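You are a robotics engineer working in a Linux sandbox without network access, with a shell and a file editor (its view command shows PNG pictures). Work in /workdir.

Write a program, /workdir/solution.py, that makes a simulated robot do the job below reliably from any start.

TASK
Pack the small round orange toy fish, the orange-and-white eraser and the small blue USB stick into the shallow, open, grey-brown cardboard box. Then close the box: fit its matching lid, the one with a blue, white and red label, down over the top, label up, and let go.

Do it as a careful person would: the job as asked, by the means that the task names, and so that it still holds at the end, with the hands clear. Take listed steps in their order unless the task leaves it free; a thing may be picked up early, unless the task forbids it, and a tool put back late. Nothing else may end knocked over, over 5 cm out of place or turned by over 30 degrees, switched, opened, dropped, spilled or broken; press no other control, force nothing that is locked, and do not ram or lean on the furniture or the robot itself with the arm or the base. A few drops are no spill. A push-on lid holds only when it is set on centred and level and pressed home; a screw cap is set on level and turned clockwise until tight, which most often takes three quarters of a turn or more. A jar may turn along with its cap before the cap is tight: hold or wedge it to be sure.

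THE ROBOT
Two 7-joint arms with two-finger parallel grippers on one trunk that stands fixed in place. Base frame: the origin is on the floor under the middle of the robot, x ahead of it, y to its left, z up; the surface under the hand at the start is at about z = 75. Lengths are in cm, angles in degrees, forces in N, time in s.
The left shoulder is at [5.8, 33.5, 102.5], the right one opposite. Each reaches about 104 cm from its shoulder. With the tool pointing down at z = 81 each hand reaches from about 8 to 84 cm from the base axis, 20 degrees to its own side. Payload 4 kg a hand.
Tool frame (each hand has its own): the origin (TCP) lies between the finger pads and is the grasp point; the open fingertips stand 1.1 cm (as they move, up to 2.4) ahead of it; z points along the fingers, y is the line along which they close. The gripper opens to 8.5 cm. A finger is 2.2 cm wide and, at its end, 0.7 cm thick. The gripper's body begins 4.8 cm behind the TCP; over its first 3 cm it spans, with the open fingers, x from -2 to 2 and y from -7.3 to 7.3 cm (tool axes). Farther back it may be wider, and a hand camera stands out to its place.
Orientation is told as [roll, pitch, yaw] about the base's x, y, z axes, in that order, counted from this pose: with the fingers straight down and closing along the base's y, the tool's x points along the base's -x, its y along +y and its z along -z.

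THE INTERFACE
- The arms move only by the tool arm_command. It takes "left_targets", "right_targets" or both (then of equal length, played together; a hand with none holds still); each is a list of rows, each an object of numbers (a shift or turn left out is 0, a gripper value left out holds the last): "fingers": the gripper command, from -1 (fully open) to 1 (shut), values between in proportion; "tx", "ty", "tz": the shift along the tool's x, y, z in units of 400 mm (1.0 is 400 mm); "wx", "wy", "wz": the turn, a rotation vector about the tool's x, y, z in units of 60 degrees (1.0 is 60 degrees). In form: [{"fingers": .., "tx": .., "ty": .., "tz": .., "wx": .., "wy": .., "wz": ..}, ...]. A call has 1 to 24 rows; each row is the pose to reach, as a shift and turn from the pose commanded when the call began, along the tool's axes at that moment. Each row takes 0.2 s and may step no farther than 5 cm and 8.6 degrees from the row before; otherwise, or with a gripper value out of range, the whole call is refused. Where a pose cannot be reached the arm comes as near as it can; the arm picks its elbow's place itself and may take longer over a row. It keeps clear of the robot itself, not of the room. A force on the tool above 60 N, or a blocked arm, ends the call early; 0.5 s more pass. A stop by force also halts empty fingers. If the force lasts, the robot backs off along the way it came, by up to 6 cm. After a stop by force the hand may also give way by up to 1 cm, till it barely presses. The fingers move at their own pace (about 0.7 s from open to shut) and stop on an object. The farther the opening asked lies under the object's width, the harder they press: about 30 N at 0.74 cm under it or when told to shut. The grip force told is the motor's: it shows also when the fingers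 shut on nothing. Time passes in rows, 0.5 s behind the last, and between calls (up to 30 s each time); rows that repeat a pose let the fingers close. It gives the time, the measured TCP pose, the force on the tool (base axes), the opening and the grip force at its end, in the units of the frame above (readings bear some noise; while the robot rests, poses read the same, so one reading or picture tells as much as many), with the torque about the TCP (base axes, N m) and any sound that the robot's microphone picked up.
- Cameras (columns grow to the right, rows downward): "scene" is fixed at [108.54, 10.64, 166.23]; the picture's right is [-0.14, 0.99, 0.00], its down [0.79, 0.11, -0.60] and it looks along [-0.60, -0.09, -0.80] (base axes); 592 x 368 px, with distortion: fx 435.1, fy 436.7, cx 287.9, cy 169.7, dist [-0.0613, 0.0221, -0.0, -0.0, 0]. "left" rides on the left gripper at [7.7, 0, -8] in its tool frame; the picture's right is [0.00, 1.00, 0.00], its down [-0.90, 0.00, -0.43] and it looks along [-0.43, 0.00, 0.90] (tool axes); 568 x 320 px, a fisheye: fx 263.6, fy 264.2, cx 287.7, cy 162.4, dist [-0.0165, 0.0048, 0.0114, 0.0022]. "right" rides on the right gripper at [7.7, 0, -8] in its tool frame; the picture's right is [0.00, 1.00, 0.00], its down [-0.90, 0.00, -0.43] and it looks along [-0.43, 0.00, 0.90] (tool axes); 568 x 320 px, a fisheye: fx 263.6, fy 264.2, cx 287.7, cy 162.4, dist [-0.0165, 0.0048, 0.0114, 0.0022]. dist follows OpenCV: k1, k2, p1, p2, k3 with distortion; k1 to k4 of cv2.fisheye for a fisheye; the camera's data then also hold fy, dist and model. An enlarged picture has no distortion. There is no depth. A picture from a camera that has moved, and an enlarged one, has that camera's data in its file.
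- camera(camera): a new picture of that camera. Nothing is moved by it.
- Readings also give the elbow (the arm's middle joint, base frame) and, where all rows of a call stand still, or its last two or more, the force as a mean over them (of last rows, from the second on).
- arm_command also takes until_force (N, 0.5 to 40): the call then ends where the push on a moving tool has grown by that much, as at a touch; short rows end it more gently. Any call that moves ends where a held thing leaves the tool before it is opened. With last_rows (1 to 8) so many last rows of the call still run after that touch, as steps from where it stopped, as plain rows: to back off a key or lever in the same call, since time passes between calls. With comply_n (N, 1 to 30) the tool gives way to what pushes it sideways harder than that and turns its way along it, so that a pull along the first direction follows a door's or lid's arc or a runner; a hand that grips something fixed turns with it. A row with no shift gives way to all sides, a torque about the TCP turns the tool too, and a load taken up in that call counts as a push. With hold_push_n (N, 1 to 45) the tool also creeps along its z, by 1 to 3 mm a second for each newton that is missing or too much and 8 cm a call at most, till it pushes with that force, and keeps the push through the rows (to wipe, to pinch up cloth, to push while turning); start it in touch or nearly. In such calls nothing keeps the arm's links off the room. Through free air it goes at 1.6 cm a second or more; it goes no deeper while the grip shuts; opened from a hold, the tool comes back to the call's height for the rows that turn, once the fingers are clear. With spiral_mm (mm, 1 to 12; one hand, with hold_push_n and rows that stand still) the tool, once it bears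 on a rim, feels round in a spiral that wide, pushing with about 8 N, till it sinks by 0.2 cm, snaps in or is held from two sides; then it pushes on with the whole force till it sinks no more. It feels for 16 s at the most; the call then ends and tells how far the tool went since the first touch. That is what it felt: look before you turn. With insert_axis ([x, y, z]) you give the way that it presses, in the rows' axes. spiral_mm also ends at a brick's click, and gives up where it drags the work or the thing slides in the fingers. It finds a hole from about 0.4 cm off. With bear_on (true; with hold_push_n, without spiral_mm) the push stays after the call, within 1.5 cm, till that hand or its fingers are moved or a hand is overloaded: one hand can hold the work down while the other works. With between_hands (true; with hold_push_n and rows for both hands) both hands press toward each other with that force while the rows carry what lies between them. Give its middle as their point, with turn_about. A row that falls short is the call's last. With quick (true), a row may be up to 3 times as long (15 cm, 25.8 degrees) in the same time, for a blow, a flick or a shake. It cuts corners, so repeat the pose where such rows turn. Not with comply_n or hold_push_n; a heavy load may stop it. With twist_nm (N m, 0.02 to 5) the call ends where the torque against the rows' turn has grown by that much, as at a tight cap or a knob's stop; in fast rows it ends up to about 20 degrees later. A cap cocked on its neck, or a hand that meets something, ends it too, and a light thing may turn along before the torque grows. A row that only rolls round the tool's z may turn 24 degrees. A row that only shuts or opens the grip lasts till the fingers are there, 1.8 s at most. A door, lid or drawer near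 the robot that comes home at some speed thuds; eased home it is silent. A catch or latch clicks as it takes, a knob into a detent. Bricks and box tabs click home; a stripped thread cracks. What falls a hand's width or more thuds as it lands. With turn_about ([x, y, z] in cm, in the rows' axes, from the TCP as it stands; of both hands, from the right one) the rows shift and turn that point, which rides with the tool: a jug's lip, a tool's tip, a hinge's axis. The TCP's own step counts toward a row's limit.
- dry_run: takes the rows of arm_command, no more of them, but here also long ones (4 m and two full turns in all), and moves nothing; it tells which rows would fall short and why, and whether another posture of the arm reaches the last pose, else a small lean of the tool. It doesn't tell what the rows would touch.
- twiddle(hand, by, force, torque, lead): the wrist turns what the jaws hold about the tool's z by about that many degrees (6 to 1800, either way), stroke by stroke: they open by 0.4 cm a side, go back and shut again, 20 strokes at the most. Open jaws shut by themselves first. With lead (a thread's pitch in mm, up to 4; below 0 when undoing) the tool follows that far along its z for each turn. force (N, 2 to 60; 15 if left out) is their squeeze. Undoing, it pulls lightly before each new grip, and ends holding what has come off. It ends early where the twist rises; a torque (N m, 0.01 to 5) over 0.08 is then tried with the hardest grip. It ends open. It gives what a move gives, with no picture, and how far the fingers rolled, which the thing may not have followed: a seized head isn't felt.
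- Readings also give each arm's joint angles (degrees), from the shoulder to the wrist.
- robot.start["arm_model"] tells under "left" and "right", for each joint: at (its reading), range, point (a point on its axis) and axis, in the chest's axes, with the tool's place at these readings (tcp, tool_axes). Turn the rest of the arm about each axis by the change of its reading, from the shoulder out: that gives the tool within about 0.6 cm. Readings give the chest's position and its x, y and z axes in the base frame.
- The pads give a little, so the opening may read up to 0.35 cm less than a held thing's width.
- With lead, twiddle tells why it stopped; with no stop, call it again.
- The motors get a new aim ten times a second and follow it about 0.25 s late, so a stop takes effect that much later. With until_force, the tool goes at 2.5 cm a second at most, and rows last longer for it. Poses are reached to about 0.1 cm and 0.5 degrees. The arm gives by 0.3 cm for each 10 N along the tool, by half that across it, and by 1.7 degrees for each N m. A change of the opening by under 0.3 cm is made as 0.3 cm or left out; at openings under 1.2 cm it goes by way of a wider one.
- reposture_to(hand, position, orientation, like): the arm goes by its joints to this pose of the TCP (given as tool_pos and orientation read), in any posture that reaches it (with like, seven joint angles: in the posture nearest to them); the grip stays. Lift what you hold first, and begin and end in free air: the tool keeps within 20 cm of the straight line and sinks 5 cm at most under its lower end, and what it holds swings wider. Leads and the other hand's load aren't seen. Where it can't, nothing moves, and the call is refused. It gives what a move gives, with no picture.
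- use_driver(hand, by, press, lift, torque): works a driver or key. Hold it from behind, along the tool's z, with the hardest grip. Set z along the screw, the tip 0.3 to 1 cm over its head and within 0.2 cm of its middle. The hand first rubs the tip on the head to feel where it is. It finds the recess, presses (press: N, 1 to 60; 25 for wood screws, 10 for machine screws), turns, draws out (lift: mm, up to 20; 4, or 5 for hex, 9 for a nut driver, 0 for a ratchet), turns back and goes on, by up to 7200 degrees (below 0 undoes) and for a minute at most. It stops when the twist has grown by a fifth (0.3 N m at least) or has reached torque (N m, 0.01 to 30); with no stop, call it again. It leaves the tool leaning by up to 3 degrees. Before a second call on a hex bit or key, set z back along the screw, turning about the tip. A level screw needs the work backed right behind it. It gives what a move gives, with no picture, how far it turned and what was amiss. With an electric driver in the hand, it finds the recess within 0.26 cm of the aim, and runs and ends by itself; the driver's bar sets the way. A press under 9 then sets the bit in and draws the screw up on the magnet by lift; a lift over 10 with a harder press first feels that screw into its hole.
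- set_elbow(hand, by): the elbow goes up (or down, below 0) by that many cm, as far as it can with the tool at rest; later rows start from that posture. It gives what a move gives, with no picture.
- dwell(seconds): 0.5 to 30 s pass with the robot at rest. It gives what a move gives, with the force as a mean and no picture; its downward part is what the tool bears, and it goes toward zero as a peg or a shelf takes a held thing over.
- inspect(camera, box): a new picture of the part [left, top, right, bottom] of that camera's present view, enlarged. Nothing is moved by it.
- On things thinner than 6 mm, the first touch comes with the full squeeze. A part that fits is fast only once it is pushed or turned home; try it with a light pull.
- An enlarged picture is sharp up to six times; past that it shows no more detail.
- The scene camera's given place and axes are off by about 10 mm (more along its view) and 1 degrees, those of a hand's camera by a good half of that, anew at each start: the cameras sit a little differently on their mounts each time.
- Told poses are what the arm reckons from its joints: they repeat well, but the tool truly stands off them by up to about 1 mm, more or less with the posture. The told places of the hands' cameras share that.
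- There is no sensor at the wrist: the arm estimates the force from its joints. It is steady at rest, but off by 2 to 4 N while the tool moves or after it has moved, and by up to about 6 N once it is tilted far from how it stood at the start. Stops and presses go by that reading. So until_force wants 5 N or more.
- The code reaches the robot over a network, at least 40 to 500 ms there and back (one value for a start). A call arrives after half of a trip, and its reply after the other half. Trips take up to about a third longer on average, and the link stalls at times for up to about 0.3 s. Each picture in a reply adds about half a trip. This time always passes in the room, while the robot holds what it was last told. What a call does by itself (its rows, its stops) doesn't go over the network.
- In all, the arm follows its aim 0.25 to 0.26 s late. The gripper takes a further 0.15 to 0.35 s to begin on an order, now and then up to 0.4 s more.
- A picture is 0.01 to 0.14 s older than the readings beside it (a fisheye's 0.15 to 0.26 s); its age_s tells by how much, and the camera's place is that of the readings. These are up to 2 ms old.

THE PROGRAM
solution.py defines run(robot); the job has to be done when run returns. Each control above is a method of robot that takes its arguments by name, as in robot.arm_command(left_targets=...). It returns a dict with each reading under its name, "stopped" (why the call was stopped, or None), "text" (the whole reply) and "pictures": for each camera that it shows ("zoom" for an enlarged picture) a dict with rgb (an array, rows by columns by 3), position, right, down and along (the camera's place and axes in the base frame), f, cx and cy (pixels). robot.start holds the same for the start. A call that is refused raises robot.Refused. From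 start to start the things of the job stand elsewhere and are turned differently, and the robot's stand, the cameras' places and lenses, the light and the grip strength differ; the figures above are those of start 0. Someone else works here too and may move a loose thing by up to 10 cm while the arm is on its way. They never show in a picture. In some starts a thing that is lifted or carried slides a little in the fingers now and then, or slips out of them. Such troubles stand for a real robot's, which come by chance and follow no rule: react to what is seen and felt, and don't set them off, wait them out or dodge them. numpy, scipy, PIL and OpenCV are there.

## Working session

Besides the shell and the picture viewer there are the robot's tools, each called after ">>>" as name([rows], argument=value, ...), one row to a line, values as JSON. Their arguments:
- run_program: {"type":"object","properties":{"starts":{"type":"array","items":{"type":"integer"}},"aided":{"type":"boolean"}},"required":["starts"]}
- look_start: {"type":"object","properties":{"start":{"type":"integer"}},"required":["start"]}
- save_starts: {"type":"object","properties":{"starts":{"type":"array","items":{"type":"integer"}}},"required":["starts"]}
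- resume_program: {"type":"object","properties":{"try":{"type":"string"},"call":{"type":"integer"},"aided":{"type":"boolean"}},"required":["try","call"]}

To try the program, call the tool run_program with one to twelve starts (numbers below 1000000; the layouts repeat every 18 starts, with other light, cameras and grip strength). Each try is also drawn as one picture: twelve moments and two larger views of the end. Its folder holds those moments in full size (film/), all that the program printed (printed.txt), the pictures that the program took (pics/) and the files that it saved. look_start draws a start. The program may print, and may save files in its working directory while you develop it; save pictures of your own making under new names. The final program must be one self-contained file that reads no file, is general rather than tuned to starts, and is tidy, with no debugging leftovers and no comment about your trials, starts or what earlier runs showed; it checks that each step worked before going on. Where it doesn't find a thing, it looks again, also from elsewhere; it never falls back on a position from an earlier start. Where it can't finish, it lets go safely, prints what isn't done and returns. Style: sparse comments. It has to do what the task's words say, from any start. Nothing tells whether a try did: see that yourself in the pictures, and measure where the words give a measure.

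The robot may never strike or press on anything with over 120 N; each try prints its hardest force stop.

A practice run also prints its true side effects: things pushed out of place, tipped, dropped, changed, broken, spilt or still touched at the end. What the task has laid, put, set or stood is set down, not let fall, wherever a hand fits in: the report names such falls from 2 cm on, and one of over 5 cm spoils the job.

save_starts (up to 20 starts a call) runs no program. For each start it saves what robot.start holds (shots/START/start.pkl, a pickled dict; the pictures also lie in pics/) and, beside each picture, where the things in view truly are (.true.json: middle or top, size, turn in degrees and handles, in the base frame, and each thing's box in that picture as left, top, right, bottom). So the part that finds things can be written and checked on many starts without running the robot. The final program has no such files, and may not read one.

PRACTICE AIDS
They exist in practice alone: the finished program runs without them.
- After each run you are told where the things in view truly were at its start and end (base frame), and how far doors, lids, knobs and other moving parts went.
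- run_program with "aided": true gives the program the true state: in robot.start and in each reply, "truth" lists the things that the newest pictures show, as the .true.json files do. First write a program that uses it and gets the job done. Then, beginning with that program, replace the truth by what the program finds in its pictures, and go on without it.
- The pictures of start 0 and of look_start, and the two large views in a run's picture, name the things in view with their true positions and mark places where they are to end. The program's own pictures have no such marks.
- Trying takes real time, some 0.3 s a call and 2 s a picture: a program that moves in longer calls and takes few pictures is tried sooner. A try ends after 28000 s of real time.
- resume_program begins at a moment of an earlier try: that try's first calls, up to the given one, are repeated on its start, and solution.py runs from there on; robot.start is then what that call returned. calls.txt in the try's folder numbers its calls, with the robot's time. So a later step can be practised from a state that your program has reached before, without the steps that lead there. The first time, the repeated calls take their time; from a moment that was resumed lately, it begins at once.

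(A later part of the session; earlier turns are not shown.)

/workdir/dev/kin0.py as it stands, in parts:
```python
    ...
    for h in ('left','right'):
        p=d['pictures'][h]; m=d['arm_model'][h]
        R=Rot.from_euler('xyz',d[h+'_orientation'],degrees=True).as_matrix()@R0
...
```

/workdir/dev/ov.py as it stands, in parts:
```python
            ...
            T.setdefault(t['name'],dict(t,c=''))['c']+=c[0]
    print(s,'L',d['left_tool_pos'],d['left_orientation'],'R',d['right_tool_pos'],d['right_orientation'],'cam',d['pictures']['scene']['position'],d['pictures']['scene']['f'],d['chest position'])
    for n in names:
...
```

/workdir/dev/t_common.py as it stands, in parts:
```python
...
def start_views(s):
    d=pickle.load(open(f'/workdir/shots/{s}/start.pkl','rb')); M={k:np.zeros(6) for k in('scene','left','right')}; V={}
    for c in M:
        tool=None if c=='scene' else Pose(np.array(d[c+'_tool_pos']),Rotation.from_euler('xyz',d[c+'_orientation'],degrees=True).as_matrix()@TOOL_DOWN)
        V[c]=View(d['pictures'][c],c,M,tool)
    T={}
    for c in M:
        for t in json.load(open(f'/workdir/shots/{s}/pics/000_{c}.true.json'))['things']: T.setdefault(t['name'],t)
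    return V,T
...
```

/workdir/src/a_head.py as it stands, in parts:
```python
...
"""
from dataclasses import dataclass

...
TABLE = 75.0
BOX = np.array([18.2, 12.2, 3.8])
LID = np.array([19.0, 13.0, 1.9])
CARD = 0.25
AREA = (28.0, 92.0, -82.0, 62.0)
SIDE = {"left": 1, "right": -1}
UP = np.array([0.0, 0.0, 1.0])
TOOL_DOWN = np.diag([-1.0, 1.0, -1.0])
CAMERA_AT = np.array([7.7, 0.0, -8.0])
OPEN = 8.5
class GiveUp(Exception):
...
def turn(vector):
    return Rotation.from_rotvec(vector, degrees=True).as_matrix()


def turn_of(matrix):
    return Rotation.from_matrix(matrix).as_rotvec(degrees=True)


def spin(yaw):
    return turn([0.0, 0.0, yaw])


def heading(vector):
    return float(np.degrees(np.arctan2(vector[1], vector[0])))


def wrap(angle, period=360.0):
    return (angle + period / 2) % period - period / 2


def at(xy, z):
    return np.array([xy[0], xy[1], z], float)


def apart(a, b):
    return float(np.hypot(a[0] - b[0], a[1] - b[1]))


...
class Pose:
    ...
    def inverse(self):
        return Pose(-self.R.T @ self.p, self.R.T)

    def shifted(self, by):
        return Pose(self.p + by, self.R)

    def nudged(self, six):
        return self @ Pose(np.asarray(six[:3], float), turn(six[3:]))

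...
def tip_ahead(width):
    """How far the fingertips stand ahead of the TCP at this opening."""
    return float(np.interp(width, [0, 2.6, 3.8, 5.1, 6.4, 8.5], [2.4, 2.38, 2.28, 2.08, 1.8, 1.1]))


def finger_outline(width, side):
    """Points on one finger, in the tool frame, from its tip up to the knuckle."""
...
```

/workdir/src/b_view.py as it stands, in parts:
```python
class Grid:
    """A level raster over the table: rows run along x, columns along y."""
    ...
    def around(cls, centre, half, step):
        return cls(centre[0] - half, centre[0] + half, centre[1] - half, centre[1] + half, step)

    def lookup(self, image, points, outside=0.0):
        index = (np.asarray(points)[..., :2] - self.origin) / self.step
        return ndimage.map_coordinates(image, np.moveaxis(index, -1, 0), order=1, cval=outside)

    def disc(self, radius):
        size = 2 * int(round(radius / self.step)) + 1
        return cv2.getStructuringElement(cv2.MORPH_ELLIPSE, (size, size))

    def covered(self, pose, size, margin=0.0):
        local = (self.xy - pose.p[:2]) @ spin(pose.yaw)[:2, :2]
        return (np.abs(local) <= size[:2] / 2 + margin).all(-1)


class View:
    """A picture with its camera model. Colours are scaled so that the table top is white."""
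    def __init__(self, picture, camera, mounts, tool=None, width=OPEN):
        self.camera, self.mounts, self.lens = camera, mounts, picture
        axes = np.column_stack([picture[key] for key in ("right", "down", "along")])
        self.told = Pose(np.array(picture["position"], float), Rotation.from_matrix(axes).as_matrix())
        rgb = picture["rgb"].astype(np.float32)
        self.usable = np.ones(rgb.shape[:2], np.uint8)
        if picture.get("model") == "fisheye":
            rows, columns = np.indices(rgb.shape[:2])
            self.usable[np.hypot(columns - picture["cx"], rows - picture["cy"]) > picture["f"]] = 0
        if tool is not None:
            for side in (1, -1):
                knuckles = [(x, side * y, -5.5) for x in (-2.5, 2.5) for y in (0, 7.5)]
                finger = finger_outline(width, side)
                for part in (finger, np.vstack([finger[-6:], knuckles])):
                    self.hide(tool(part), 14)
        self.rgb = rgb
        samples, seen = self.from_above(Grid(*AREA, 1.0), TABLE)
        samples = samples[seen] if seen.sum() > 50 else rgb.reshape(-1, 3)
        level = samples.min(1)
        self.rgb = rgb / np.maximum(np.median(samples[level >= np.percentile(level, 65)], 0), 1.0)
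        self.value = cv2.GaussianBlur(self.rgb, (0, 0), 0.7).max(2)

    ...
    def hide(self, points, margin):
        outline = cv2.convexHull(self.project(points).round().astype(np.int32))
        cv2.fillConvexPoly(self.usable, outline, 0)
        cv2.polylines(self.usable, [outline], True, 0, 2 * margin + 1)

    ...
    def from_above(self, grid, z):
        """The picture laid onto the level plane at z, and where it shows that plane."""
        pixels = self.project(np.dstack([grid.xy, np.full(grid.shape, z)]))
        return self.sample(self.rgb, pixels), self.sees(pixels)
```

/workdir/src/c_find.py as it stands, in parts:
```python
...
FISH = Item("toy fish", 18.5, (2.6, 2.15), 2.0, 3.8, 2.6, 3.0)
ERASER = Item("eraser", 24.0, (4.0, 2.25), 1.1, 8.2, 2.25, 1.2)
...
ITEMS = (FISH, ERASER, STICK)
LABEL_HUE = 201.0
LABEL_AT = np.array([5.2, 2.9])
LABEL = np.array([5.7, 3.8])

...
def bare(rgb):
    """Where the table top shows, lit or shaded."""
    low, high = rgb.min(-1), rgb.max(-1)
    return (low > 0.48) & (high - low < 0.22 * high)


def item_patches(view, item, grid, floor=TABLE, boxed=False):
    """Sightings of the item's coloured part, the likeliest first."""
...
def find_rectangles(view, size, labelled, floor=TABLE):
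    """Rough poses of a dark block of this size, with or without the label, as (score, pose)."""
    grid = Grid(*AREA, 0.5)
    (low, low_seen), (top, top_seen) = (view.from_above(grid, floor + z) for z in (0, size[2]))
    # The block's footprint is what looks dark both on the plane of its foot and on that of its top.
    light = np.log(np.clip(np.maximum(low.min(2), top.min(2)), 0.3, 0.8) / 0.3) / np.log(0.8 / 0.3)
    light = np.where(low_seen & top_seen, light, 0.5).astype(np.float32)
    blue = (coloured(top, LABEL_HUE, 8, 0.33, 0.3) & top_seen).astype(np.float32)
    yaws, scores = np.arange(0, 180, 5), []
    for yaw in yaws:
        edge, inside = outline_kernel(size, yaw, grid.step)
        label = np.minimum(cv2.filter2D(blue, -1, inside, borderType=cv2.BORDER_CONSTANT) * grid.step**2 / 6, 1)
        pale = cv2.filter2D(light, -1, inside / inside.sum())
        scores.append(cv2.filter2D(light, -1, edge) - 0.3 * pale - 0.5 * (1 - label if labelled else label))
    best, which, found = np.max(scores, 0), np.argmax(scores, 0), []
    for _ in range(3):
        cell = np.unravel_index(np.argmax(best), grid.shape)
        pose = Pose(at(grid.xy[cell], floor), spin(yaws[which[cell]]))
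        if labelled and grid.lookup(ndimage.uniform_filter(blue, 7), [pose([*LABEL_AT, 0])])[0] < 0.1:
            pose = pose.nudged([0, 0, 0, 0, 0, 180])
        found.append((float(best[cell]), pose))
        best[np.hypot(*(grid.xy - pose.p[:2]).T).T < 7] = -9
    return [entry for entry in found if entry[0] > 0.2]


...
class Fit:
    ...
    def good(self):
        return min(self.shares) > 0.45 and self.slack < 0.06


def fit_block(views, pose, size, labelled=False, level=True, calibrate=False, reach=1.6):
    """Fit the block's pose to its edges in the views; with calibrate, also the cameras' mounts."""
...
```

View /workdir/view/a.png

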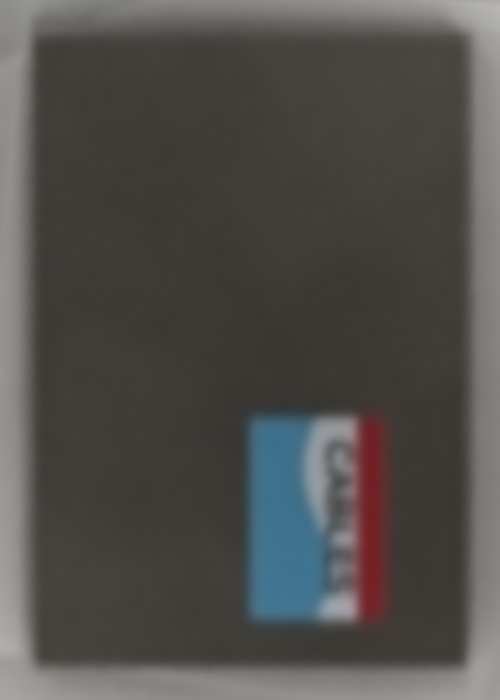

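```bash
cd /workdir; python3 - <<'E'
import re
p='src/c_find.py'; s=open(p).read()
s=s.replace("LABEL_AT = np.array([5.2, 2.9])\nLABEL = np.array([5.7, 3.8])","LABEL_AT = np.array([5.06, 2.02])\nLABEL = np.array([6.05, 4.05])")
s=s.replace("""        if labelled and grid.lookup(ndimage.uniform_filter(blue, 7), [pose([*LABEL_AT, 0])])[0] < 0.1:
            pose = pose.nudged([0, 0, 0, 0, 0, 180])
""","""        if labelled and np.sum((grid.xy - pose.p[:2])[grid.covered(pose, size) & (blue > 0)] @ pose.R[:2, 0]) < 0:
            pose = pose.nudged([0, 0, 0, 0, 0, 180])
""")
s=s.replace("""        return min(self.shares) > 0.45 and self.slack < 0.06
""","""        sound = all(np.abs(mount).max() < 2.5 for mount in self.mounts.values())
        return sound and min(self.shares) > 0.45 and self.slack < 0.15
""")
open(p,'w').write(s)
p='src/b_view.py'; s=open(p).read()
s=s.replace('> picture["f"]] = 0','> 1.04 * picture["f"]] = 0')
open(p,'w').write(s)
E
cat > src/d_arms.py <<'E'
WRIST_BACK = 31.0
EASY_STRETCH, FULL_STRETCH = 68.0, 72.0
CLEAR_Z = TABLE + 10.0


def tool_turn(yaw, lean=0.0):
    """Fingers down; a lean tips them toward the camera's side and so raises the camera."""
    return spin(yaw) @ turn([0.0, lean, 0.0]) @ TOOL_DOWN


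def finger_command(width):
    return float(np.clip(1 - 2 * width / OPEN, -1, 1))


def between(start, end, step, angle_step, around=0.0):
    """Poses on the straight way to end, with the yaw kept within 180 degrees of around."""
    flip = TOOL_DOWN if start.R[2, 2] < 0 else np.eye(3)
    yaws = [around + wrap(heading((pose.R @ flip)[:, 0]) - around) for pose in (start, end)]
    tilts = [turn_of(spin(-yaw) @ pose.R @ flip) for yaw, pose in zip(yaws, (start, end))]
    angle = np.linalg.norm(tilts[1] - tilts[0] + (yaws[1] - yaws[0]) * UP)
    count = int(max(1, np.ceil(np.linalg.norm(end.p - start.p) / step), np.ceil(angle / angle_step)))
    return [
        Pose(
            start.p + u * (end.p - start.p),
            spin(yaws[0] + u * (yaws[1] - yaws[0])) @ turn(tilts[0] + u * (tilts[1] - tilts[0])) @ flip,
        )
        for u in np.arange(1, count + 1) / count
    ]


class Arms:
    """Moves the hands to poses in the base frame and keeps track of what was commanded."""

    def __init__(self, robot):
        self.robot, self.reading = robot, robot.start
        self.aim = {hand: self.pose(hand) for hand in SIDE}
        chest, model = np.array(robot.start["chest position"]), robot.start["arm_model"]
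        self.shoulder = {hand: chest + model[hand]["point"][1] for hand in SIDE}

    def pose(self, hand):
        angles = Rotation.from_euler("xyz", self.reading[f"{hand}_orientation"], degrees=True)
        return Pose(np.array(self.reading[f"{hand}_tool_pos"], float), angles.as_matrix() @ TOOL_DOWN)

    def width(self, hand):
        return self.reading[f"{hand}_width"]

    def stretch(self, hand, p, R=TOOL_DOWN):
        return np.linalg.norm(p - WRIST_BACK * R[:, 2] - self.shoulder[hand], axis=-1)

    def wrist_roll(self, hand, p, yaw):
        """The yaw counted from where the last joint ends, in the direction in which it is free."""
        return (SIDE[hand] * (yaw - heading(p - self.shoulder[hand]))) % 360

    def yaw_for_roll(self, hand, p, roll):
        return heading(p - self.shoulder[hand]) + SIDE[hand] * roll

    def drawn_in(self, hand, pose):
        inward = at(self.shoulder[hand] - pose.p, 0.0)
        while self.stretch(hand, pose.p, pose.R) > FULL_STRETCH - 1:
            pose = pose.shifted(0.5 * inward / np.linalg.norm(inward))
        return pose

    def rows(self, paths, width=None):
        fingers = {} if width is None else {"fingers": finger_command(width)}
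        targets = {}
        for hand, path in paths.items():
            steps = [self.aim[hand].inverse() @ pose for pose in path]
            values = [np.concatenate([step.p / 40, turn_of(step.R) / 60]).tolist() for step in steps]
            targets[f"{hand}_targets"] = [dict(zip(("tx", "ty", "tz", "wx", "wy", "wz"), v), **fingers) for v in values]
        return targets

    def reachable(self, paths):
        return "fall short" not in self.robot.dry_run(**self.rows(paths))["text"]

    def follow(self, paths, width=None, **options):
        """Play the paths together; False if the robot stopped on the way."""
        for first in range(0, len(next(iter(paths.values()))), 24):
            part = {hand: path[first : first + 24] for hand, path in paths.items()}
            give = {hand: self.pose(hand).inverse() @ self.aim[hand] for hand in part}
            self.reading = self.robot.arm_command(**self.rows(part, width), **options)
            if self.reading["stopped"]:
                self.aim.update({hand: self.pose(hand) @ give[hand] if len(part) > 1 else self.pose(hand) for hand in part})
                return False
            self.aim.update({hand: path[-1] for hand, path in part.items()})
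        return True

    def path(self, hand, targets, step=4.5):
        path = [self.aim[hand]]
        for target in targets:
            path += between(path[-1], target, step, 8.0, 120.0 * SIDE[hand])
        return path[1:]

    def move(self, hand, *targets, step=4.5, rest=0, width=None, **options):
        path = self.path(hand, targets, step)
        return self.follow({hand: path + path[-1:] * rest}, width, **options)

    def grip(self, hand, width):
        return self.follow({hand: [self.aim[hand]] * 2}, width)

    def arrived(self, hand):
        """In free air the hand stands where it was sent; if not, its reading is the better base."""
        error = self.pose(hand).inverse() @ self.aim[hand]
        if np.linalg.norm(error.p) < 0.25 and np.linalg.norm(turn_of(error.R)) < 1.2:
            return True
        self.aim[hand] = self.pose(hand)
        return False

    def travel(self, hand, target, width=None, rest=1):
        """Go to the target through the free air over the things on the table."""
        for attempt in range(3):
            now = self.aim[hand]
            rise = [now.shifted((CLEAR_Z - now.p[2]) * UP)] if now.p[2] < CLEAR_Z - 1 else []
            if attempt < 2:
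                self.move(hand, *rise, target, rest=rest, width=width)
            else:
                self.reposture(hand, target.shifted(6 * UP))
                self.move(hand, target, rest=rest, width=width)
            if self.arrived(hand):
                return True
        return False

    def reposture(self, hand, target):
        angles = Rotation.from_matrix(target.R @ TOOL_DOWN).as_euler("xyz", degrees=True)
        try:
            self.reading = self.robot.reposture_to(hand=hand, position=target.p.tolist(), orientation=angles.tolist())
        except self.robot.Refused:
            return
        self.aim[hand] = self.pose(hand)

    def park(self, hand):
        side = SIDE[hand]
        target = Pose(np.array([32.0, 50.0 * side, TABLE + 25]), tool_turn(90.0 * side))
        if apart(self.aim[hand].p, target.p) > 2:
            self.travel(hand, target, rest=0)

    def make_room_for(self, hand):
        self.park("right" if hand == "left" else "left")


E
cat > src/e_plan.py <<'E'
CLASP_LEAN = 22.0
CLASP_HEIGHT = 1.2
CLASP_GAP = 1.2
SQUEEZE = 0.55
WOBBLE = 1.2


class Clutter:
    """Distances to whatever stands on the table, and to the table's edge."""

    def __init__(self, views, grid, ignored):
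        self.grid = grid
        free = np.zeros(grid.shape, bool)
        for view in views:
            rgb, seen = view.from_above(grid, TABLE)
            free |= bare(rgb) & seen
        free = cv2.morphologyEx(free.astype(np.uint8), cv2.MORPH_OPEN, grid.disc(0.5))
        table = np.zeros(grid.shape, np.uint8)
        if free.any():
            cv2.fillConvexPoly(table, cv2.convexHull(cv2.findNonZero(free)), 1)
        self.inland = ndimage.distance_transform_edt(table) * grid.step
        self.taken = ndimage.binary_opening((self.inland > 0.8) & (free == 0) & ~ignored, np.ones((2, 2)))

    def distances(self, extra=False):
        taken = self.taken | extra
        if not taken.any():
            return np.full(self.grid.shape, 99.0)
        return (ndimage.distance_transform_edt(~taken) - ndimage.distance_transform_edt(taken)) * self.grid.step


def both_fingers(width):
    return np.vstack([finger_outline(width, side) for side in (1, -1)])


def strain(stretch):
    return np.where(stretch > FULL_STRETCH, np.inf, 0.15 * np.maximum(stretch - EASY_STRETCH, 0) ** 2)


def tool_over(spot, yaw, lean, width, gap):
    """The tool with its fingertips' middle over the spot, and their lowest corner gap above it."""
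    R = tool_turn(yaw, lean)
    tip = spot + (gap + 1.1 * np.sin(np.radians(lean))) * UP
    return Pose(tip - tip_ahead(width) * R[:, 2], R)


def plan_pick(arms, hand, item, sighting, clutter, box):
    grid, options = clutter.grid, []
    room = clutter.distances(grid.covered(box, BOX) & (sighting.p[2] == TABLE))
    twists, shifts = ((0, 20, -20, 40, -40, 60, -60), (0,)) if item is FISH else ((0, 8, -8), (0, 0.5, -0.5, 1, -1))
    fingers = both_fingers(item.width + 1.2)
    for flip, twist, shift, lean in product((0, 180), twists, shifts, (0, 12, 24)):
        yaw, spot = sighting.yaw + flip + twist, sighting.p + shift * spin(sighting.yaw)[:, 0]
        roll = arms.wrist_roll(hand, spot, yaw)
        if not 5 < roll < 250:
            continue
        tool = tool_over(spot, yaw, lean, item.width, 0.35 if item is FISH else 0.15)
        clearance = grid.lookup(room, tool(fingers), 9.0).min()
        cost = 3 * max(0.0, 1.0 - clearance) + abs(twist) / twists[1] * 0.4 + abs(shift) + lean / 8 + roll / 400
        options.append((cost + strain(arms.stretch(hand, tool.p, tool.R)), clearance, tool))
    cost, clearance, tool = min(options, key=lambda option: option[0])
    return (tool, item.width + float(np.clip(0.8 + clearance, 1.2, 2.4))) if np.isfinite(cost) else (None, None)


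def plan_place(arms, hand, item, box, packed):
    """A free place on the box's floor, toward one end, where the fingers fit between the walls."""
    inner = BOX[:2] / 2 - CARD
    spots = Grid(-7, 7.1, -3.5, 3.6, 0.5).xy.reshape(-1, 2)
    held = [(x, y, tip_ahead(item.width)) for x in np.linspace(-0.5, 0.5, 7) * item.length for y in (-1.2, 1.2)]
    body = np.vstack([both_fingers(item.width + 0.8), held])
    others = [(box.inverse()(seen.p + along * spin(seen.yaw)[:, 0]))[:2] for other, seen in packed
              for along in np.linspace(-1, 1, 7) * (other.length / 2 - 1.3)]
    best = (np.inf, None)
    for roll, lean in product(range(10, 250, 10), (0, 10, 20, 30)):
        tool = tool_over(np.zeros(3), arms.yaw_for_roll(hand, box.p, roll), lean, item.width, 0.3)
        points = tool(body)
        points = spots[:, None] + (points[points[:, 2] < BOX[2] + 0.6] @ box.R)[:, :2]
        clearance = (inner - np.abs(points)).min((1, 2))
        if others:
            clearance = np.minimum(clearance, np.linalg.norm(points[:, :, None] - others, axis=-1).min((1, 2)) - 1.4)
        places = box(np.column_stack([spots, np.full(len(spots), CARD)])) + tool.p
        turning = abs(roll - arms.wrist_roll(hand, box.p, heading(-arms.aim[hand].R[:, 0])))
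        cost = 6 * np.maximum(0.9 - clearance, 0) - 0.25 * np.abs(spots[:, 0]) + lean / 8 + turning / 200
        cost = cost + strain(arms.stretch(hand, places + 7 * UP, tool.R))
        if cost.min() < best[0]:
            best = (cost.min(), Pose(places[cost.argmin()], tool.R))
    return best[1]


def clasp_frame(block, axis):
    """The block's frame, turned so that its long (0) or short (1) axis points to the left hand."""
    quarter = axis if abs(wrap(block.yaw + 90 * axis - 100)) <= 90 else axis + 2
    return block.nudged([0, 0, 0, 0, 0, 90 * quarter])


def clasp(frame, axis, gap):
    """Both hands, leaning outward, with their open fingertips gap cm off opposite sides of the lid."""
    hands = {}
    for hand, side in SIDE.items():
        R = tool_turn(90 - 90 * side, CLASP_LEAN)
        contact = np.array([side * (LID[axis] / 2 + gap), 0.0, CLASP_HEIGHT])
        hands[hand] = frame @ Pose(contact - R @ [1.1, 0.0, tip_ahead(OPEN)], R)
    return hands


def clasp_cost(arms, block, axis, shifts, grid, room, least):
    """How awkward the two-handed hold is with the block shifted by each of shifts."""
    frame = clasp_frame(block, axis)
    cost, clearance = ((wrap(frame.yaw - 100)) / 55) ** 4, np.inf
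    for hand, tool in clasp(frame, axis, CLASP_GAP).items():
        fingers = tool(both_fingers(OPEN))
        clearance = np.minimum(clearance, grid.lookup(room, fingers + shifts[:, None], 0.0).min(1))
        cost = cost + strain(arms.stretch(hand, tool.p + shifts + 6 * UP, tool.R))
        cost = cost + 20 * (not 10 < arms.wrist_roll(hand, tool.p + shifts.mean(0), heading(-tool.R[:, 0])) < 300)
    return np.where(clearance < least, np.inf, cost + 0.6 * np.clip(2.0 - clearance, 0, 3))


def slide_is_clear(poses, grid, room):
    """The lid keeps its distance from other things, or at least comes no nearer than it was."""
    edge = np.linspace(-1, 1, 11)
    rim = np.array([p for t in edge for p in ((t, 1, 0), (t, -1, 0), (1, t, 0), (-1, t, 0))]) * LID / 2
    least = min(1.0, grid.lookup(room, poses[0](rim)).min() - 0.3)
    for start, end in zip(poses, poses[1:]):
        turning = abs(wrap(end.yaw - start.yaw)) > 1
        points = [pose(rim) for pose in between(start, end, 2.0, 8.0, start.yaw)]
        if grid.lookup(room, points).min() < (max(least, 0.4) + WOBBLE if turning else least):
            return False
    return True


def plan_lid(arms, lid, box, clutter, barred):
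    """Choose the axis to hold the lid by, and the poses to slide it through first, if any."""
    grid, still = clutter.grid, np.zeros((1, 3))
    room = clutter.distances(grid.covered(box, BOX))
    at_box = [clasp_cost(arms, box, axis, still, grid, clutter.distances(), -99)[0] + 30 * barred.count(axis) for axis in (0, 1)]
    on_table = lid.p[2] == TABLE
    options = [
        (at_box[axis] + clasp_cost(arms, lid, axis, still, grid, room, 0.6 if on_table else -99)[0], axis, None)
        for axis in (0, 1)
    ]
    shifts = Grid(-20, 20.1, -24, 36.1, 2.0).xy.reshape(-1, 2)
    shifts = np.column_stack([shifts, np.zeros(len(shifts))])
    shifts = shifts[grid.lookup(clutter.inland, lid.p + shifts) > 7.5]
    for axis, angle in product((0, 1), range(-105, 106, 15)):
        if on_table and len(shifts):
            turned = lid.nudged([0, 0, 0, 0, 0, angle])
            cost = at_box[axis] + clasp_cost(arms, turned, axis, shifts, grid, room, 1.5)
            cost += 2.0 + np.linalg.norm(shifts, axis=1) / 10 + abs(angle) / 40 + 0.5 * (angle != 0)
            options += [(cost[i], axis, turned.shifted(shifts[i])) for i in np.flatnonzero(np.isfinite(cost))]
    for cost, axis, goal in sorted(options, key=lambda option: option[0])[:1500]:
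        if not np.isfinite(cost):
            break
        if goal is None:
            return axis, []
        for corner in (Pose(goal.p, lid.R), Pose(lid.p, goal.R)):
            if slide_is_clear([lid, corner, goal], grid, room):
                return axis, [corner, goal]
    return None, []


def hooked(rim, axis, corner, offset, rise):
    """The lid with one inner corner at an offset from the box's corner, sloping up by rise along both sides."""
    lid, box = ((size[[axis, 1 - axis]] / 2) for size in (LID, BOX))
    slope = np.degrees(rise / (2 * lid)) * corner
    R = turn([-slope[1], slope[0], 0.0])
    return rim @ Pose(at(corner * (box + offset[:2]), offset[2]) - R @ at(corner * (lid - CARD), 0.0), R)


E
sed -i 's/^from dataclasses import dataclass/from dataclasses import dataclass\nfrom itertools import product/' src/a_head.py
cat > src/f_job.py <<'E'
class Job:
    def __init__(self, robot):
        self.robot, self.arms = robot, Arms(robot)
        self.mounts = {camera: np.zeros(6) for camera in ("scene", *SIDE)}
        self.calibrated = set()
        self.box = self.lid = self.last_view = None
        self.seen, self.packed = {}, {}
        self.closed = False

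    def view(self, camera, picture=None):
        if picture is None:
            self.arms.reading = self.robot.camera(camera=camera)
            picture = self.arms.reading["pictures"][camera]
        if camera == "scene":
            return View(picture, camera, self.mounts)
        self.last_view = View(picture, camera, self.mounts, self.arms.pose(camera), self.arms.width(camera))
        return self.last_view

    def look(self, hand, spot, height=25.0, roll=None):
        """A picture from the hand's camera, from over the spot or as near to that as the arm gets."""
        arms, options = self.arms, []
        now = arms.wrist_roll(hand, spot, heading(-arms.aim[hand].R[:, 0]))
        for choice in range(20, 201, 30) if roll is None else [roll]:
            yaw = arms.yaw_for_roll(hand, spot, choice)
            R = tool_turn(yaw, 10.0)
            wanted = Pose(at(spot, TABLE + height) - 0.08 * height * spin(yaw)[:, 0] - R @ CAMERA_AT, R)
            pose = arms.drawn_in(hand, wanted)
            options.append((apart(pose.p, wanted.p) + abs(wrap(choice - now)) / 40, pose))
        arms.make_room_for(hand)
        arms.travel(hand, min(options, key=lambda option: option[0])[1], OPEN, rest=2)
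        return self.view(hand)

    def search(self):
        """Sets of fresh pictures, each from another place."""
        yield [self.view(camera) for camera in self.mounts]
        for hand, x, y in (("left", 52, 22), ("right", 52, -12), ("right", 52, -48), ("left", 52, -4), ("left", 68, 36)):
            yield [self.look(hand, (x, y), 38.0, 20), self.view("scene")]

    def nearer_hand(self, spot):
        return min(SIDE, key=lambda hand: apart(spot, self.arms.shoulder[hand]))

    def locate(self, size, guess, hand=None):
        """The pose of the box or the lid, measured from close by."""
        pose = None if guess is None else self.measure(size, guess.p, hand)
        if pose is not None:
            return pose
        for views in self.search():
            found = [entry for view in views for entry in find_rectangles(view, size, size is LID)]
            found.sort(key=lambda entry: -sum(score**2 for score, other in found if apart(other.p, entry[1].p) < 6))
            tried = []
            for _, rough in found:
                if len(tried) < 2 and all(apart(rough.p, spot) > 8 for spot in tried):
                    tried.append(rough.p)
                    pose = self.measure(size, rough.p, hand)
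                    if pose is not None:
                        return pose
        raise GiveUp(f"the {'lid' if size is LID else 'box'} can't be found")

    def measure(self, size, spot, hand=None):
        labelled = size is LID
        for _ in range(3):
            camera = hand or self.nearer_hand(spot)
            view = self.look(camera, spot)
            found = [pose for score, pose in find_rectangles(view, size, labelled) if apart(pose.p, spot) < 18]
            if not found:
                return None
            if apart(found[0].p, spot) < 4:
                if camera not in self.calibrated:
                    pose = self.calibrate(camera, size, found[0])
                elif labelled:
                    pose = self.fit_lid([view], found[0])
                else:
                    fit = fit_block([view], found[0], size)
                    pose = fit.pose if fit.good else None
                if pose is not None:
                    return pose
            spot = found[0].p
        return None

    def calibrate(self, hand, size, pose):
        """Find how the camera really sits on the hand, from views of one block at three yaws."""
        rolls = [20, 110, 200]
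        if self.arms.wrist_roll(hand, pose.p, heading(-self.arms.aim[hand].R[:, 0])) > 110:
            rolls.reverse()
        views = [self.look(hand, pose.p, roll=roll) for roll in rolls]
        fit = fit_block(views, pose, size, size is LID, calibrate=True, reach=2.4)
        if not fit.good:
            return None
        self.mounts.update(fit.mounts)
        self.calibrated.add(hand)
        return fit.pose

    @staticmethod
    def fit_lid(views, guess):
        """The lid's pose, which is made level if it lies on the table."""
        for lift in (0.0, 2.5):
            fit = fit_block(views, guess.shifted(lift * UP), LID, True, level=False, reach=1.4)
            if fit.good and abs(fit.pose.p[2] - TABLE) < 0.45 and fit.pose.tilt < 3:
                return fit_block(views, Pose(at(fit.pose.p, TABLE), spin(fit.pose.yaw)), LID, True, reach=0.5).pose
            if fit.good:
                return fit.pose
        return None

    def in_box(self, spot, margin=0.0):
        return bool((np.abs(self.box.inverse()(spot)[:2]) < BOX[:2] / 2 - margin).all())

    def sight(self, view, item, grid, limit=2.2):
        found = [seen for seen in item_patches(view, item, grid) if seen.misfit < limit]
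        return [seen for seen in found if self.lid is None or not grid.lookup(grid.covered(self.lid, LID) * 1.0, [seen.p])[0]]

    def hand_for(self, spot):
        def effort(hand):
            there, box = (self.arms.stretch(hand, at(p, TABLE + 8)) - EASY_STRETCH for p in (spot, self.box.p))
            return 4 * max(there, 0) + max(box, 0) + 0.5 * (apart(self.arms.aim[hand].p, spot) / 50)

        return min(SIDE, key=effort)

    def item_near(self, item, spot):
        for _ in range(2):
            view = self.look(self.hand_for(spot), spot, 22.0)
            found = self.sight(view, item, Grid.around(spot, 16, 0.1), 3.0)
            if not found:
                return None
            if apart(found[0].p, spot) < 5:
                break
            spot = found[0].p
        return found[0]

    def find_item(self, item):
        seen = self.item_near(item, self.seen[item.name]) if item.name in self.seen else None
        if seen is not None:
            return seen
        for views in self.search():
            found = [seen for view in views for seen in self.sight(view, item, Grid(*AREA, 0.2), 3.5)]
            for rough in sorted(found, key=lambda seen: seen.misfit)[:2]:
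                seen = self.item_near(item, rough.p)
                if seen is not None:
                    return seen
        return None

    def check_box(self, hand=None):
        """Measure the box anew and note which things lie in it."""
        self.box = self.locate(BOX, self.box, hand)
        self.packed = {}
        for item in ITEMS:
            found = item_patches(self.last_view, item, Grid.around(self.box.p, 13, 0.1), TABLE + CARD, boxed=True)
            found = [seen for seen in found if seen.misfit < 3.0 and self.in_box(seen.p, 0.6)]
            if found:
                self.packed[item.name] = (item, found[0])
        fish, eraser = (self.packed.get(item.name) for item in (FISH, ERASER))
        if fish and eraser and apart(fish[1].p, eraser[1].p) < 1.2:
            del self.packed[max(fish, eraser, key=lambda entry: entry[1].misfit)[0].name]

    def pack(self, item):
        for _ in range(6):
            seen = self.find_item(item)
            if seen is None:
                return
            self.seen[item.name] = seen.p
            hand = self.last_view.camera
            if self.in_box(seen.p, 0.6) or self.pick(hand, item, seen) and self.place(hand, item):
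                self.check_box(hand)
                if item.name in self.packed:
                    return

    def holds(self, hand):
        return self.arms.width(hand) > 0.5

    def pick(self, hand, item, seen):
        arms, views = self.arms, [self.last_view]
        for _ in range(3):
            grid = Grid.around(seen.p, 14, 0.2)
            own = grid.covered(Pose(seen.p, spin(seen.yaw)), np.array([item.length, item.width]), 1.0)
            tool, opening = plan_pick(arms, hand, item, seen, Clutter(views, grid, own), self.box)
            if tool is None:
                return False
            above = arms.drawn_in(hand, tool.shifted(7 * UP))
            error = arms.aim[hand].inverse() @ above
            if len(views) > 1 and np.linalg.norm(error.p) < 1.5 and np.linalg.norm(turn_of(error.R)) < 25:
                break
            if not arms.travel(hand, above, OPEN, rest=2):
                return False
            views = [views[-1], self.view(hand)]
            found = self.sight(views[-1], item, Grid.around(seen.p, 12, 0.08), 3.0)
            if not found or apart(found[0].p, seen.p) > 2:
                self.seen[item.name] = found[0].p if found else seen.p
                return False
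            seen = found[0]
        arms.move(hand, above, rest=2, width=opening)
        touched = not arms.move(hand, tool, step=1.0, until_force=7)
        if arms.pose(hand).p[2] < tool.p[2] + 0.4:
            if touched:
                arms.move(hand, arms.aim[hand].shifted(0.15 * UP))
            arms.grip(hand, 0.0)
            if 0.5 < arms.width(hand) < opening - 0.3:
                return True
            arms.grip(hand, opening)
        arms.move(hand, above)
        return False

    def place(self, hand, item):
        arms = self.arms
        lifted = arms.aim[hand].shifted(6.5 * UP)
        arms.move(hand, lifted, step=2.0)
        for _ in range(3):
            tool = plan_place(arms, hand, item, self.box, self.packed.values())
            if tool is None:
                raise GiveUp("the box is out of reach")
            above = tool.shifted((6.3 + 0.5 * item.length * np.sin(np.radians(tool.tilt))) * UP)
            if self.holds(hand):
                arms.move(hand, above, step=3.0, rest=2)
            if not self.holds(hand):
                self.seen[item.name] = arms.pose(hand).p
                return False
            if not arms.arrived(hand):
                continue
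            view = self.view(hand)
            view.hide(arms.pose(hand)(list(product((-item.length / 2, item.length / 2), (-1.5, 1.5), (-1, 2.5)))), 4)
            fit = fit_block([view], self.box, BOX, reach=0.8)
            if fit.shares[0] > 0.45 and apart(fit.pose.p, self.box.p) < 0.5:
                arms.move(hand, tool, step=1.0, until_force=6)
                if not self.holds(hand) or arms.pose(hand).p[2] < tool.p[2] + 1.6:
                    arms.grip(hand, max(arms.width(hand), item.width - 0.4) + 1.0)
                    arms.move(hand, above, step=2.0)
                    self.seen[item.name] = tool.p
                    return True
                arms.move(hand, above, step=2.0)
            self.refind_box(hand)
        raise GiveUp(f"the {item.name} can't be set down in the box")

    def refind_box(self, hand):
        """Look for the box without opening the hand."""
        arms, start = self.arms, self.arms.aim[hand]
        for rise in (8.0, 16.0):
            yaw = heading(-start.R[:, 0])
            arms.move(hand, arms.drawn_in(hand, Pose(start.p + rise * UP, tool_turn(yaw, 10.0))), step=3.0, rest=2)
            view = self.view(hand)
            for _, rough in find_rectangles(view, BOX, False):
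                fit = fit_block([view], rough, BOX)
                if fit.good and apart(fit.pose.p, self.box.p) < 18:
                    shift = fit.pose @ self.box.inverse()
                    if abs(wrap(shift.yaw)) > 90:
                        shift = fit.pose.nudged([0, 0, 0, 0, 0, 180]) @ self.box.inverse()
                    for _, seen in self.packed.values():
                        seen.p, seen.yaw = shift(seen.p), seen.yaw + shift.yaw
                    self.box = fit.pose
                    return

    def close(self):
        barred = []
        for _ in range(9):
            self.lid = self.locate(LID, self.lid, "right")
            if self.lid.p[2] > TABLE + 1 and apart(self.lid.p, self.box.p) < 2.5 and self.press_home():
                self.closed = True
                return
            views = [self.last_view]
            if self.lid.p[2] == TABLE:
                views += [self.look("right", self.lid.p + (0, y, 0), 38.0, roll) for y, roll in ((14, 20), (4, 20))]
            grid = Grid(*AREA, 0.25)
            clutter = Clutter(views, grid, grid.covered(self.lid, LID, 1.5) | grid.covered(self.box, BOX, 2.2))
            axis, slide = plan_lid(self.arms, self.lid, self.box, clutter, barred)
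            if axis is None:
                raise GiveUp("there is no room to take the lid with both hands")
            if slide:
                self.slide_lid(slide)
            elif not self.put_lid_on(axis):
                barred.append(axis)
        raise GiveUp("the lid would not go on")

    def touch_lid(self, hand, yaw):
        """Set the open fingertips on the middle of the lid; gives the height of its top there."""
        arms, top = self.arms, self.lid([0, 0, LID[2]])
        tool = tool_over(top, yaw, 0.0, OPEN, 0.0)
        arms.make_room_for(hand)
        if not arms.travel(hand, tool.shifted(10 * UP), OPEN, rest=2):
            return None
        now = self.fit_lid([self.view(hand)], self.lid)
        if now is None or apart(now.p, self.lid.p) > 1.0:
            return None
        arms.move(hand, tool.shifted(2 * UP))
        if arms.move(hand, tool.shifted(-1.0 * UP), step=0.4, until_force=6):
            return None
        return arms.pose(hand).p[2] + tip_ahead(OPEN)

    def slide_lid(self, poses):
        """Drag the lid under the fingertips. It follows a turn only while it slides, so the hand circles."""
        arms, lid, goal = self.arms, self.lid, poses[-1]
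        hand, angle = self.nearer_hand((lid.p + goal.p) / 2), wrap(goal.yaw - lid.yaw)
        if self.touch_lid(hand, arms.yaw_for_roll(hand, lid.p, 100) - angle / 2) is None:
            return
        path = [arms.aim[hand].shifted(-0.4 * UP)] * 2
        for start, end in zip([lid] + poses, poses):
            now, twist = path[-1], 1.05 * wrap(end.yaw - start.yaw)
            count = 6 * int(np.ceil(abs(twist) / 14 - 0.1))
            if count:
                path += [
                    Pose(now.p + WOBBLE * spin(60.0 * i)[:, 0], spin(twist * i / count) @ now.R) for i in range(count + 1)
                ]
            path += between(path[-1], Pose(now.p + end.p - start.p, path[-1].R), 1.5, 8.0, 120.0 * SIDE[hand])
        arms.follow({hand: path})
        arms.move(hand, arms.aim[hand].shifted(4 * UP))
        self.lid = goal

    def press_home(self):
        """Press the lid down; it is home if its top then stands one thickness of card over the rim."""
        arms, hand = self.arms, self.nearer_hand(self.lid.p)
        rolls = [arms.wrist_roll(hand, self.lid.p, self.lid.yaw + flip) for flip in (0, 180)]
        roll = min(rolls, key=lambda roll: abs(roll - 105))
        top = self.touch_lid(hand, arms.yaw_for_roll(hand, self.lid.p, roll))
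        if top is not None and abs(top - TABLE - BOX[2] - CARD) < 0.35:
            arms.move(hand, arms.aim[hand].shifted(-0.7 * UP), step=0.35, rest=2)
        arms.move(hand, arms.aim[hand].shifted(4 * UP))
        lid = self.lid = self.locate(LID, self.lid, hand)
        seated = abs(lid.p[2] + LID[2] - TABLE - BOX[2] - CARD) < 0.5 and lid.tilt < 2.5
        return top is not None and abs(top - TABLE - BOX[2] - CARD) < 0.35 and seated

    def both(self, targets, step, rest=0, **options):
        """Move both hands straight to their targets in the same time."""
        count = max(len(self.arms.path(hand, [target], step)) for hand, target in targets.items())
        paths = {}
        for hand, target in targets.items():
            start = self.arms.aim[hand]
            paths[hand] = [
                Pose(start.p + u * (target.p - start.p), start.R @ turn(u * turn_of(start.R.T @ target.R)))
                for u in [*np.arange(1, count + 1) / count] + [1.0] * rest
            ]
        return self.arms.follow(paths, **options)

    def carry(self, frame, targets, step=2.5, rest=0, **options):
        """Take the held lid from frame through the targets; gives where it then is, and if it got there."""
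        grips = {hand: frame.inverse() @ self.arms.aim[hand] for hand in SIDE}
        path = [frame]
        for target in targets:
            path += between(path[-1], target, step, 5.0, 100.0)
        path = path[1:] + path[-1:] * rest
        done = self.arms.follow({hand: [pose @ grip for pose in path] for hand, grip in grips.items()}, **options)
        return self.arms.aim["right"] @ grips["right"].inverse(), done

    def clasping(self, axis):
        """With the lid between them the hands stand farther apart than they were told to."""
        closed = clasp(Pose(np.zeros(3), np.eye(3)), axis, -SQUEEZE / 2)
        span = np.linalg.norm(self.arms.pose("left").p - self.arms.pose("right").p)
        return span > np.linalg.norm(closed["left"].p - closed["right"].p)

    def held_lid(self, frame, axis, views):
        """The frame of the held lid as both cameras see it, or None if it is gone."""
        for quarter in (axis, axis + 2):
            guess = frame.nudged([0, 0, 0, 0, 0, -90 * quarter])
            if abs(wrap(guess.yaw - self.lid.yaw)) < 90:
                fit = fit_block(views, guess, LID, True, level=False, reach=1.0)
                if fit.good and self.clasping(axis):
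                    return fit.pose.nudged([0, 0, 0, 0, 0, 90 * quarter])
        return None

    def put_lid_on(self, axis):
        """One go at taking the lid to the box; False if the arms can't do it with this hold."""
        arms = self.arms
        frame, seat = clasp_frame(self.lid, axis), clasp_frame(self.box, axis)
        hover = clasp(frame.shifted(9 * UP), axis, CLASP_GAP)
        if not all(arms.travel(hand, arms.drawn_in(hand, hover[hand]), OPEN, rest=2) for hand in ("right", "left")):
            return False
        lid = self.fit_lid([self.view(hand) for hand in SIDE], self.lid)
        if lid is None or apart(lid.p, self.lid.p) > 1.0:
            return True
        frame = frame.inverse() @ self.lid
        frame, self.lid = lid @ frame.inverse(), lid
        high = max(TABLE + 6.3, lid.p[2] + 3.0)
        lifted, over = Pose(at(frame.p, high), spin(frame.yaw)), Pose(at(seat.p, high), seat.R)
        way = [frame, lifted, *between(lifted, over, 8.0, 20.0, 100.0), seat.shifted(2.2 * UP)]
        if not arms.reachable({hand: [clasp(pose, axis, 0.0)[hand] for pose in way] for hand in SIDE}):
            return False
        self.both(clasp(frame.shifted(3 * UP), axis, CLASP_GAP), 2.0)
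        if self.both(clasp(frame, axis, CLASP_GAP), 1.0, until_force=7) or arms.pose("left").p[2] < clasp(frame, axis, 0)["left"].p[2] + 0.3:
            self.both(clasp(frame, axis, -SQUEEZE), 0.4, rest=1)
            if self.clasping(axis):
                self.deliver(frame, axis, lifted, over)
        self.let_go_of_lid()
        return True

    def deliver(self, frame, axis, lifted, over):
        home, quarter = frame, frame.inverse() @ self.lid
        beside = self.beside_box(over, axis)
        frame, _ = self.carry(frame, [lifted, beside], rest=2)
        self.lid = frame @ quarter
        if not self.clasping(axis):
            return
        for _ in range(3):
            box = self.box_past_lid(frame)
            if box is not None:
                self.box = box
                over = Pose(at(box.p, over.p[2]), clasp_frame(box, axis).R)
                frame, _ = self.carry(frame, [over], rest=2)
                self.lid = frame @ quarter
                held = self.held_lid(frame, axis, [self.view(hand) for hand in SIDE])
                if held is not None:
                    frame, done = self.fit_over_box(held, axis)
                    self.lid = frame @ quarter
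                    if done:
                        return
                if not self.clasping(axis):
                    return
                frame, _ = self.carry(frame, [over, self.beside_box(over, axis)], rest=2)
            else:
                break
        frame, _ = self.carry(frame, [lifted, home.shifted(2 * UP)])
        frame, _ = self.carry(frame, [home], 0.5, until_force=6)
        self.lid = frame @ quarter
        self.box_is_stale = True

    def beside_box(self, over, axis):
        """Where to hold the lid so that both cameras see the box's far part past its edge."""
        sides = [over.shifted(sign * (8.0 - axis) * over.R[:, 1]) for sign in (1, -1)]
        worst = [max(self.arms.stretch(hand, tool.p, tool.R) for hand, tool in clasp(side, axis, 0).items()) for side in sides]
        return min(zip(sides, worst), key=lambda entry: entry[0].p[0] / 10 + max(entry[1] - 69, 0))[0]

    def box_past_lid(self, frame):
        views = [self.view(hand) for hand in SIDE]
        for view in views:
            view.hide(self.lid(np.array(list(product((-0.5, 0.5), np.linspace(-0.5, 0.5, 7), (0, 1)))) * LID), 8)
            view.hide(self.lid(np.array(list(product(np.linspace(-0.5, 0.5, 9), (-0.5, 0.5), (0, 1)))) * LID), 8)
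        fit = fit_block(views, self.box, BOX, reach=0.8)
        return fit.pose if fit.good else None

    def fit_over_box(self, frame, axis):
        """Hook one corner of the lid over the box, nudge the box square into it, then level and lower it."""
        rim = clasp_frame(self.box, axis).shifted(BOX[2] * UP)
        corner = -np.sign(rim.R[0, :2] + 1e-9)

        def poses(*steps):
            return [hooked(rim, axis, corner, np.array(step[:3]), step[3]) for step in steps]

        frame, _ = self.carry(frame, poses((0.55, 0.55, 0.8, 1.15)), 1.0)
        frame, done = self.carry(frame, poses((0.55, 0.55, -0.75, 1.15)), 0.4, until_force=6)
        if not done:
            return frame, False
        nudges = [(-0.3, 0.55), (-0.2, 0.55), (-0.2, -0.35), (-0.2, -0.25), (-0.35, -0.25), (-0.2, -0.2)]
        frame, _ = self.carry(frame, poses(*[(x, y, -0.75, 1.15) for x, y in nudges for _ in range(2)]), 0.3)
        frame, done = self.carry(frame, poses((-0.2, -0.2, -0.75, 0.55), (-0.2, -0.2, -0.8, 0), (-0.2, -0.2, -1.5, 0)), 0.25, until_force=7)
        return frame, True

    def let_go_of_lid(self):
        arms = self.arms
        across = at(arms.aim["left"].p - arms.aim["right"].p, 0.0)
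        across /= np.linalg.norm(across)
        self.both({hand: arms.aim[hand].shifted(side * (SQUEEZE + 1.0) * across) for hand, side in SIDE.items()}, 0.5)
        self.both({hand: arms.drawn_in(hand, arms.aim[hand].shifted(9 * UP)) for hand in SIDE}, 3.0)

    def work(self):
        start = [self.view(camera, picture) for camera, picture in self.robot.start["pictures"].items()]
        for item in ITEMS:
            found = [seen for view in start for seen in self.sight(view, item, Grid(*AREA, 0.2))]
            if found:
                self.seen[item.name] = min(found, key=lambda seen: seen.misfit).p
        self.lid = self.locate(LID, self.rough(start, LID), "right")
        self.box = self.rough(start, BOX)
        self.check_box("left")
        for _ in range(2):
            for item in ITEMS:
                if item.name not in self.packed:
                    self.pack(item)
        if len(self.packed) == len(ITEMS):
            self.close()

    @staticmethod
    def rough(views, size):
        found = [entry for view in views for entry in find_rectangles(view, size, size is LID)]
        support = [sum(score**2 for score, other in found if apart(other.p, pose.p) < 6) + own for own, pose in found]
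        return found[int(np.argmax(support))][1] if found else None


def run(robot):
    job = Job(robot)
    try:
        job.work()
    except (GiveUp, robot.Refused) as error:
        print(f"Stopped: {error}")
    for hand in SIDE:
        job.arms.park(hand)
    print(job.packed.keys(), job.closed)
E
cat > dev/hook.py <<'E'


# ---- dev tracing
np.set_printoptions(precision=2, suppress=True, linewidth=200)
_LOG=open('log.txt','w'); _J=[]; _T={}; _D=[0]
def _f(x):
    if isinstance(x,Pose): return f'<{x.p} y{(x.yaw if x.R[2,2]>0 else heading(-x.R[:,0])):.1f} t{x.tilt:.1f}>'
    if isinstance(x,Fit): return f'Fit({_f(x.pose)} sh{np.array(x.shares)} sl{x.slack:.3f} {x.mounts if x.mounts else ""} {"good" if x.good else "BAD"})'
    if isinstance(x,Sighting): return f'S({x.p[:2]} y{x.yaw:.0f} w{x.width:.1f} m{x.misfit:.1f})'
    if isinstance(x,Item): return x.name
    if isinstance(x,View): return 'v'+x.camera+str(getattr(x,'n',''))
    if isinstance(x,(list,tuple)): return '['+' '.join(map(_f,x))+']'
    if isinstance(x,dict): return ' '.join(f'{k}={_f(v)}' for k,v in x.items())
    if x is BOX: return 'BOX'
    if x is LID: return 'LID'
    if isinstance(x,(np.ndarray,str,int,bool,type(None))): return str(x)
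    if isinstance(x,float): return f'{x:.2f}'
    return ''
def _log(s):
    t=_J[0].arms.reading['t'] if _J else 0
    _LOG.write(f'{t:6.1f} '+' '*_D[0]+s+'\n'); _LOG.flush()
def _wrap(fn,name,enter=False):
    def w(*a,**k):
        if enter: _log(f'> {name} {_f(a)}')
        _D[0]+=1
        try: r=fn(*a,**k)
        finally: _D[0]-=1
        _log(f'{name} {"" if enter else _f(a)+_f(k)} -> {_f(r)}'); return r
    return w
for _n in('fit_block','plan_pick','plan_place','plan_lid'): globals()[_n]=_wrap(globals()[_n],_n)
for _c in [c for c in globals().values() if isinstance(c,type) and c.__name__ in('Job','Eyes','Packer','Closer')]:
    for _n in('locate','find_item','pick','place','slide_lid','put_lid_on','press_home','fit_over_box','refind_box','deliver'):
        if _n in _c.__dict__: setattr(_c,_n,_wrap(_c.__dict__[_n],_n,True))
    for _n in('touch_lid','clasping','sight','survey_box'):
        if _n in _c.__dict__: setattr(_c,_n,_wrap(_c.__dict__[_n],_n))
_arr=Arms.arrived
def _arrived(s,h):
    a=s.aim[h]; r=_arr(s,h)
    if not r: _log(f'NOT ARRIVED {h} {_f(a)} {_f(s.pose(h))} q{s.reading[h+"_joint angles"]} '+s.reading['text'].split('\n')[-1][:200])
    return r
Arms.arrived=_arrived
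_N={'toy fish':'fish','eraser':'eraser','usb stick':'usb','flat cardboard box':'box','cardboard box lid':'lid'}
class _R:
    def __init__(s,r): s.r=r; s.start=r.start; s.Refused=r.Refused; s.n=0; s.pics={}
    def __getattr__(s,n):
        def call(**k):
            r=getattr(s.r,n)(**k); s.n+=1
            if n=='camera':
                for t in r.get('truth',[]):
                    v=(t['centre'],t.get('yaw'),t.get('tilt'))
                    if t['name'] in _N and _T.get(t['name'])!=v: _T[t['name']]=v; _log(f'TRUTH {_N[t["name"]]} {v}')
            if r.get('stopped'): _log(f'STOP call {s.n}: {r["stopped"][:110]} L{r["left_tool_pos"]} R{r["right_tool_pos"]} w{r["left_width"]},{r["right_width"]}')
            elif n=='arm_command' and len([1 for x in k if x.endswith('targets')])==2: _log(f'two call {s.n}: L{r["left_tool_pos"]} F{r["left_force"]} R{r["right_tool_pos"]} F{r["right_force"]}')
            elif n=='arm_command' and any(x.get('fingers')==1 for v in k.values() if isinstance(v,list) for x in v): _log(f'grip call {s.n}: w {r["left_width"]},{r["right_width"]} f {r["left_gripper_force"]},{r["right_gripper_force"]}')
            if n=='dry_run': _log('dry '+r['text'][:300])
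            for l in r.get('text','').split('\n'):
                if 'sound' in l or 'heard' in l or 'microphone' in l: _log('SOUND '+l)
            return r
        return call
_VS=[]
_vi=View.__init__
def _vinit(s,picture,camera,mounts,tool=None,width=OPEN):
    _vi(s,picture,camera,mounts,tool,width); s.n=len(_VS); _VS.append((picture,camera,{k:v.copy() for k,v in mounts.items()},None if tool is None else (tool.p,tool.R),width))
View.__init__=_vinit
_ji=Job.__init__
def _jinit(s,r): _ji(s,r); _J.append(s)
Job.__init__=_jinit
_run=run
def run(robot):
    import pickle
    try: _run(_R(robot))
    finally:
        pickle.dump([({**p,'rgb':cv2.imencode('.jpg',p['rgb'],[1,97])[1]},*r) for p,*r in _VS],open('views.pkl','wb'))
E
cat > build.sh <<'E'
#!/bin/bash
cd /workdir; cat src/*.py > solution.py; [ "$1" = final ] || cat dev/hook.py >> solution.py; python3 -c "import runpy,os; os.chdir('/tmp'); runpy.run_path('/workdir/solution.py')"
E
chmod +x build.sh; ./build.sh
```

```text
(no output)
```

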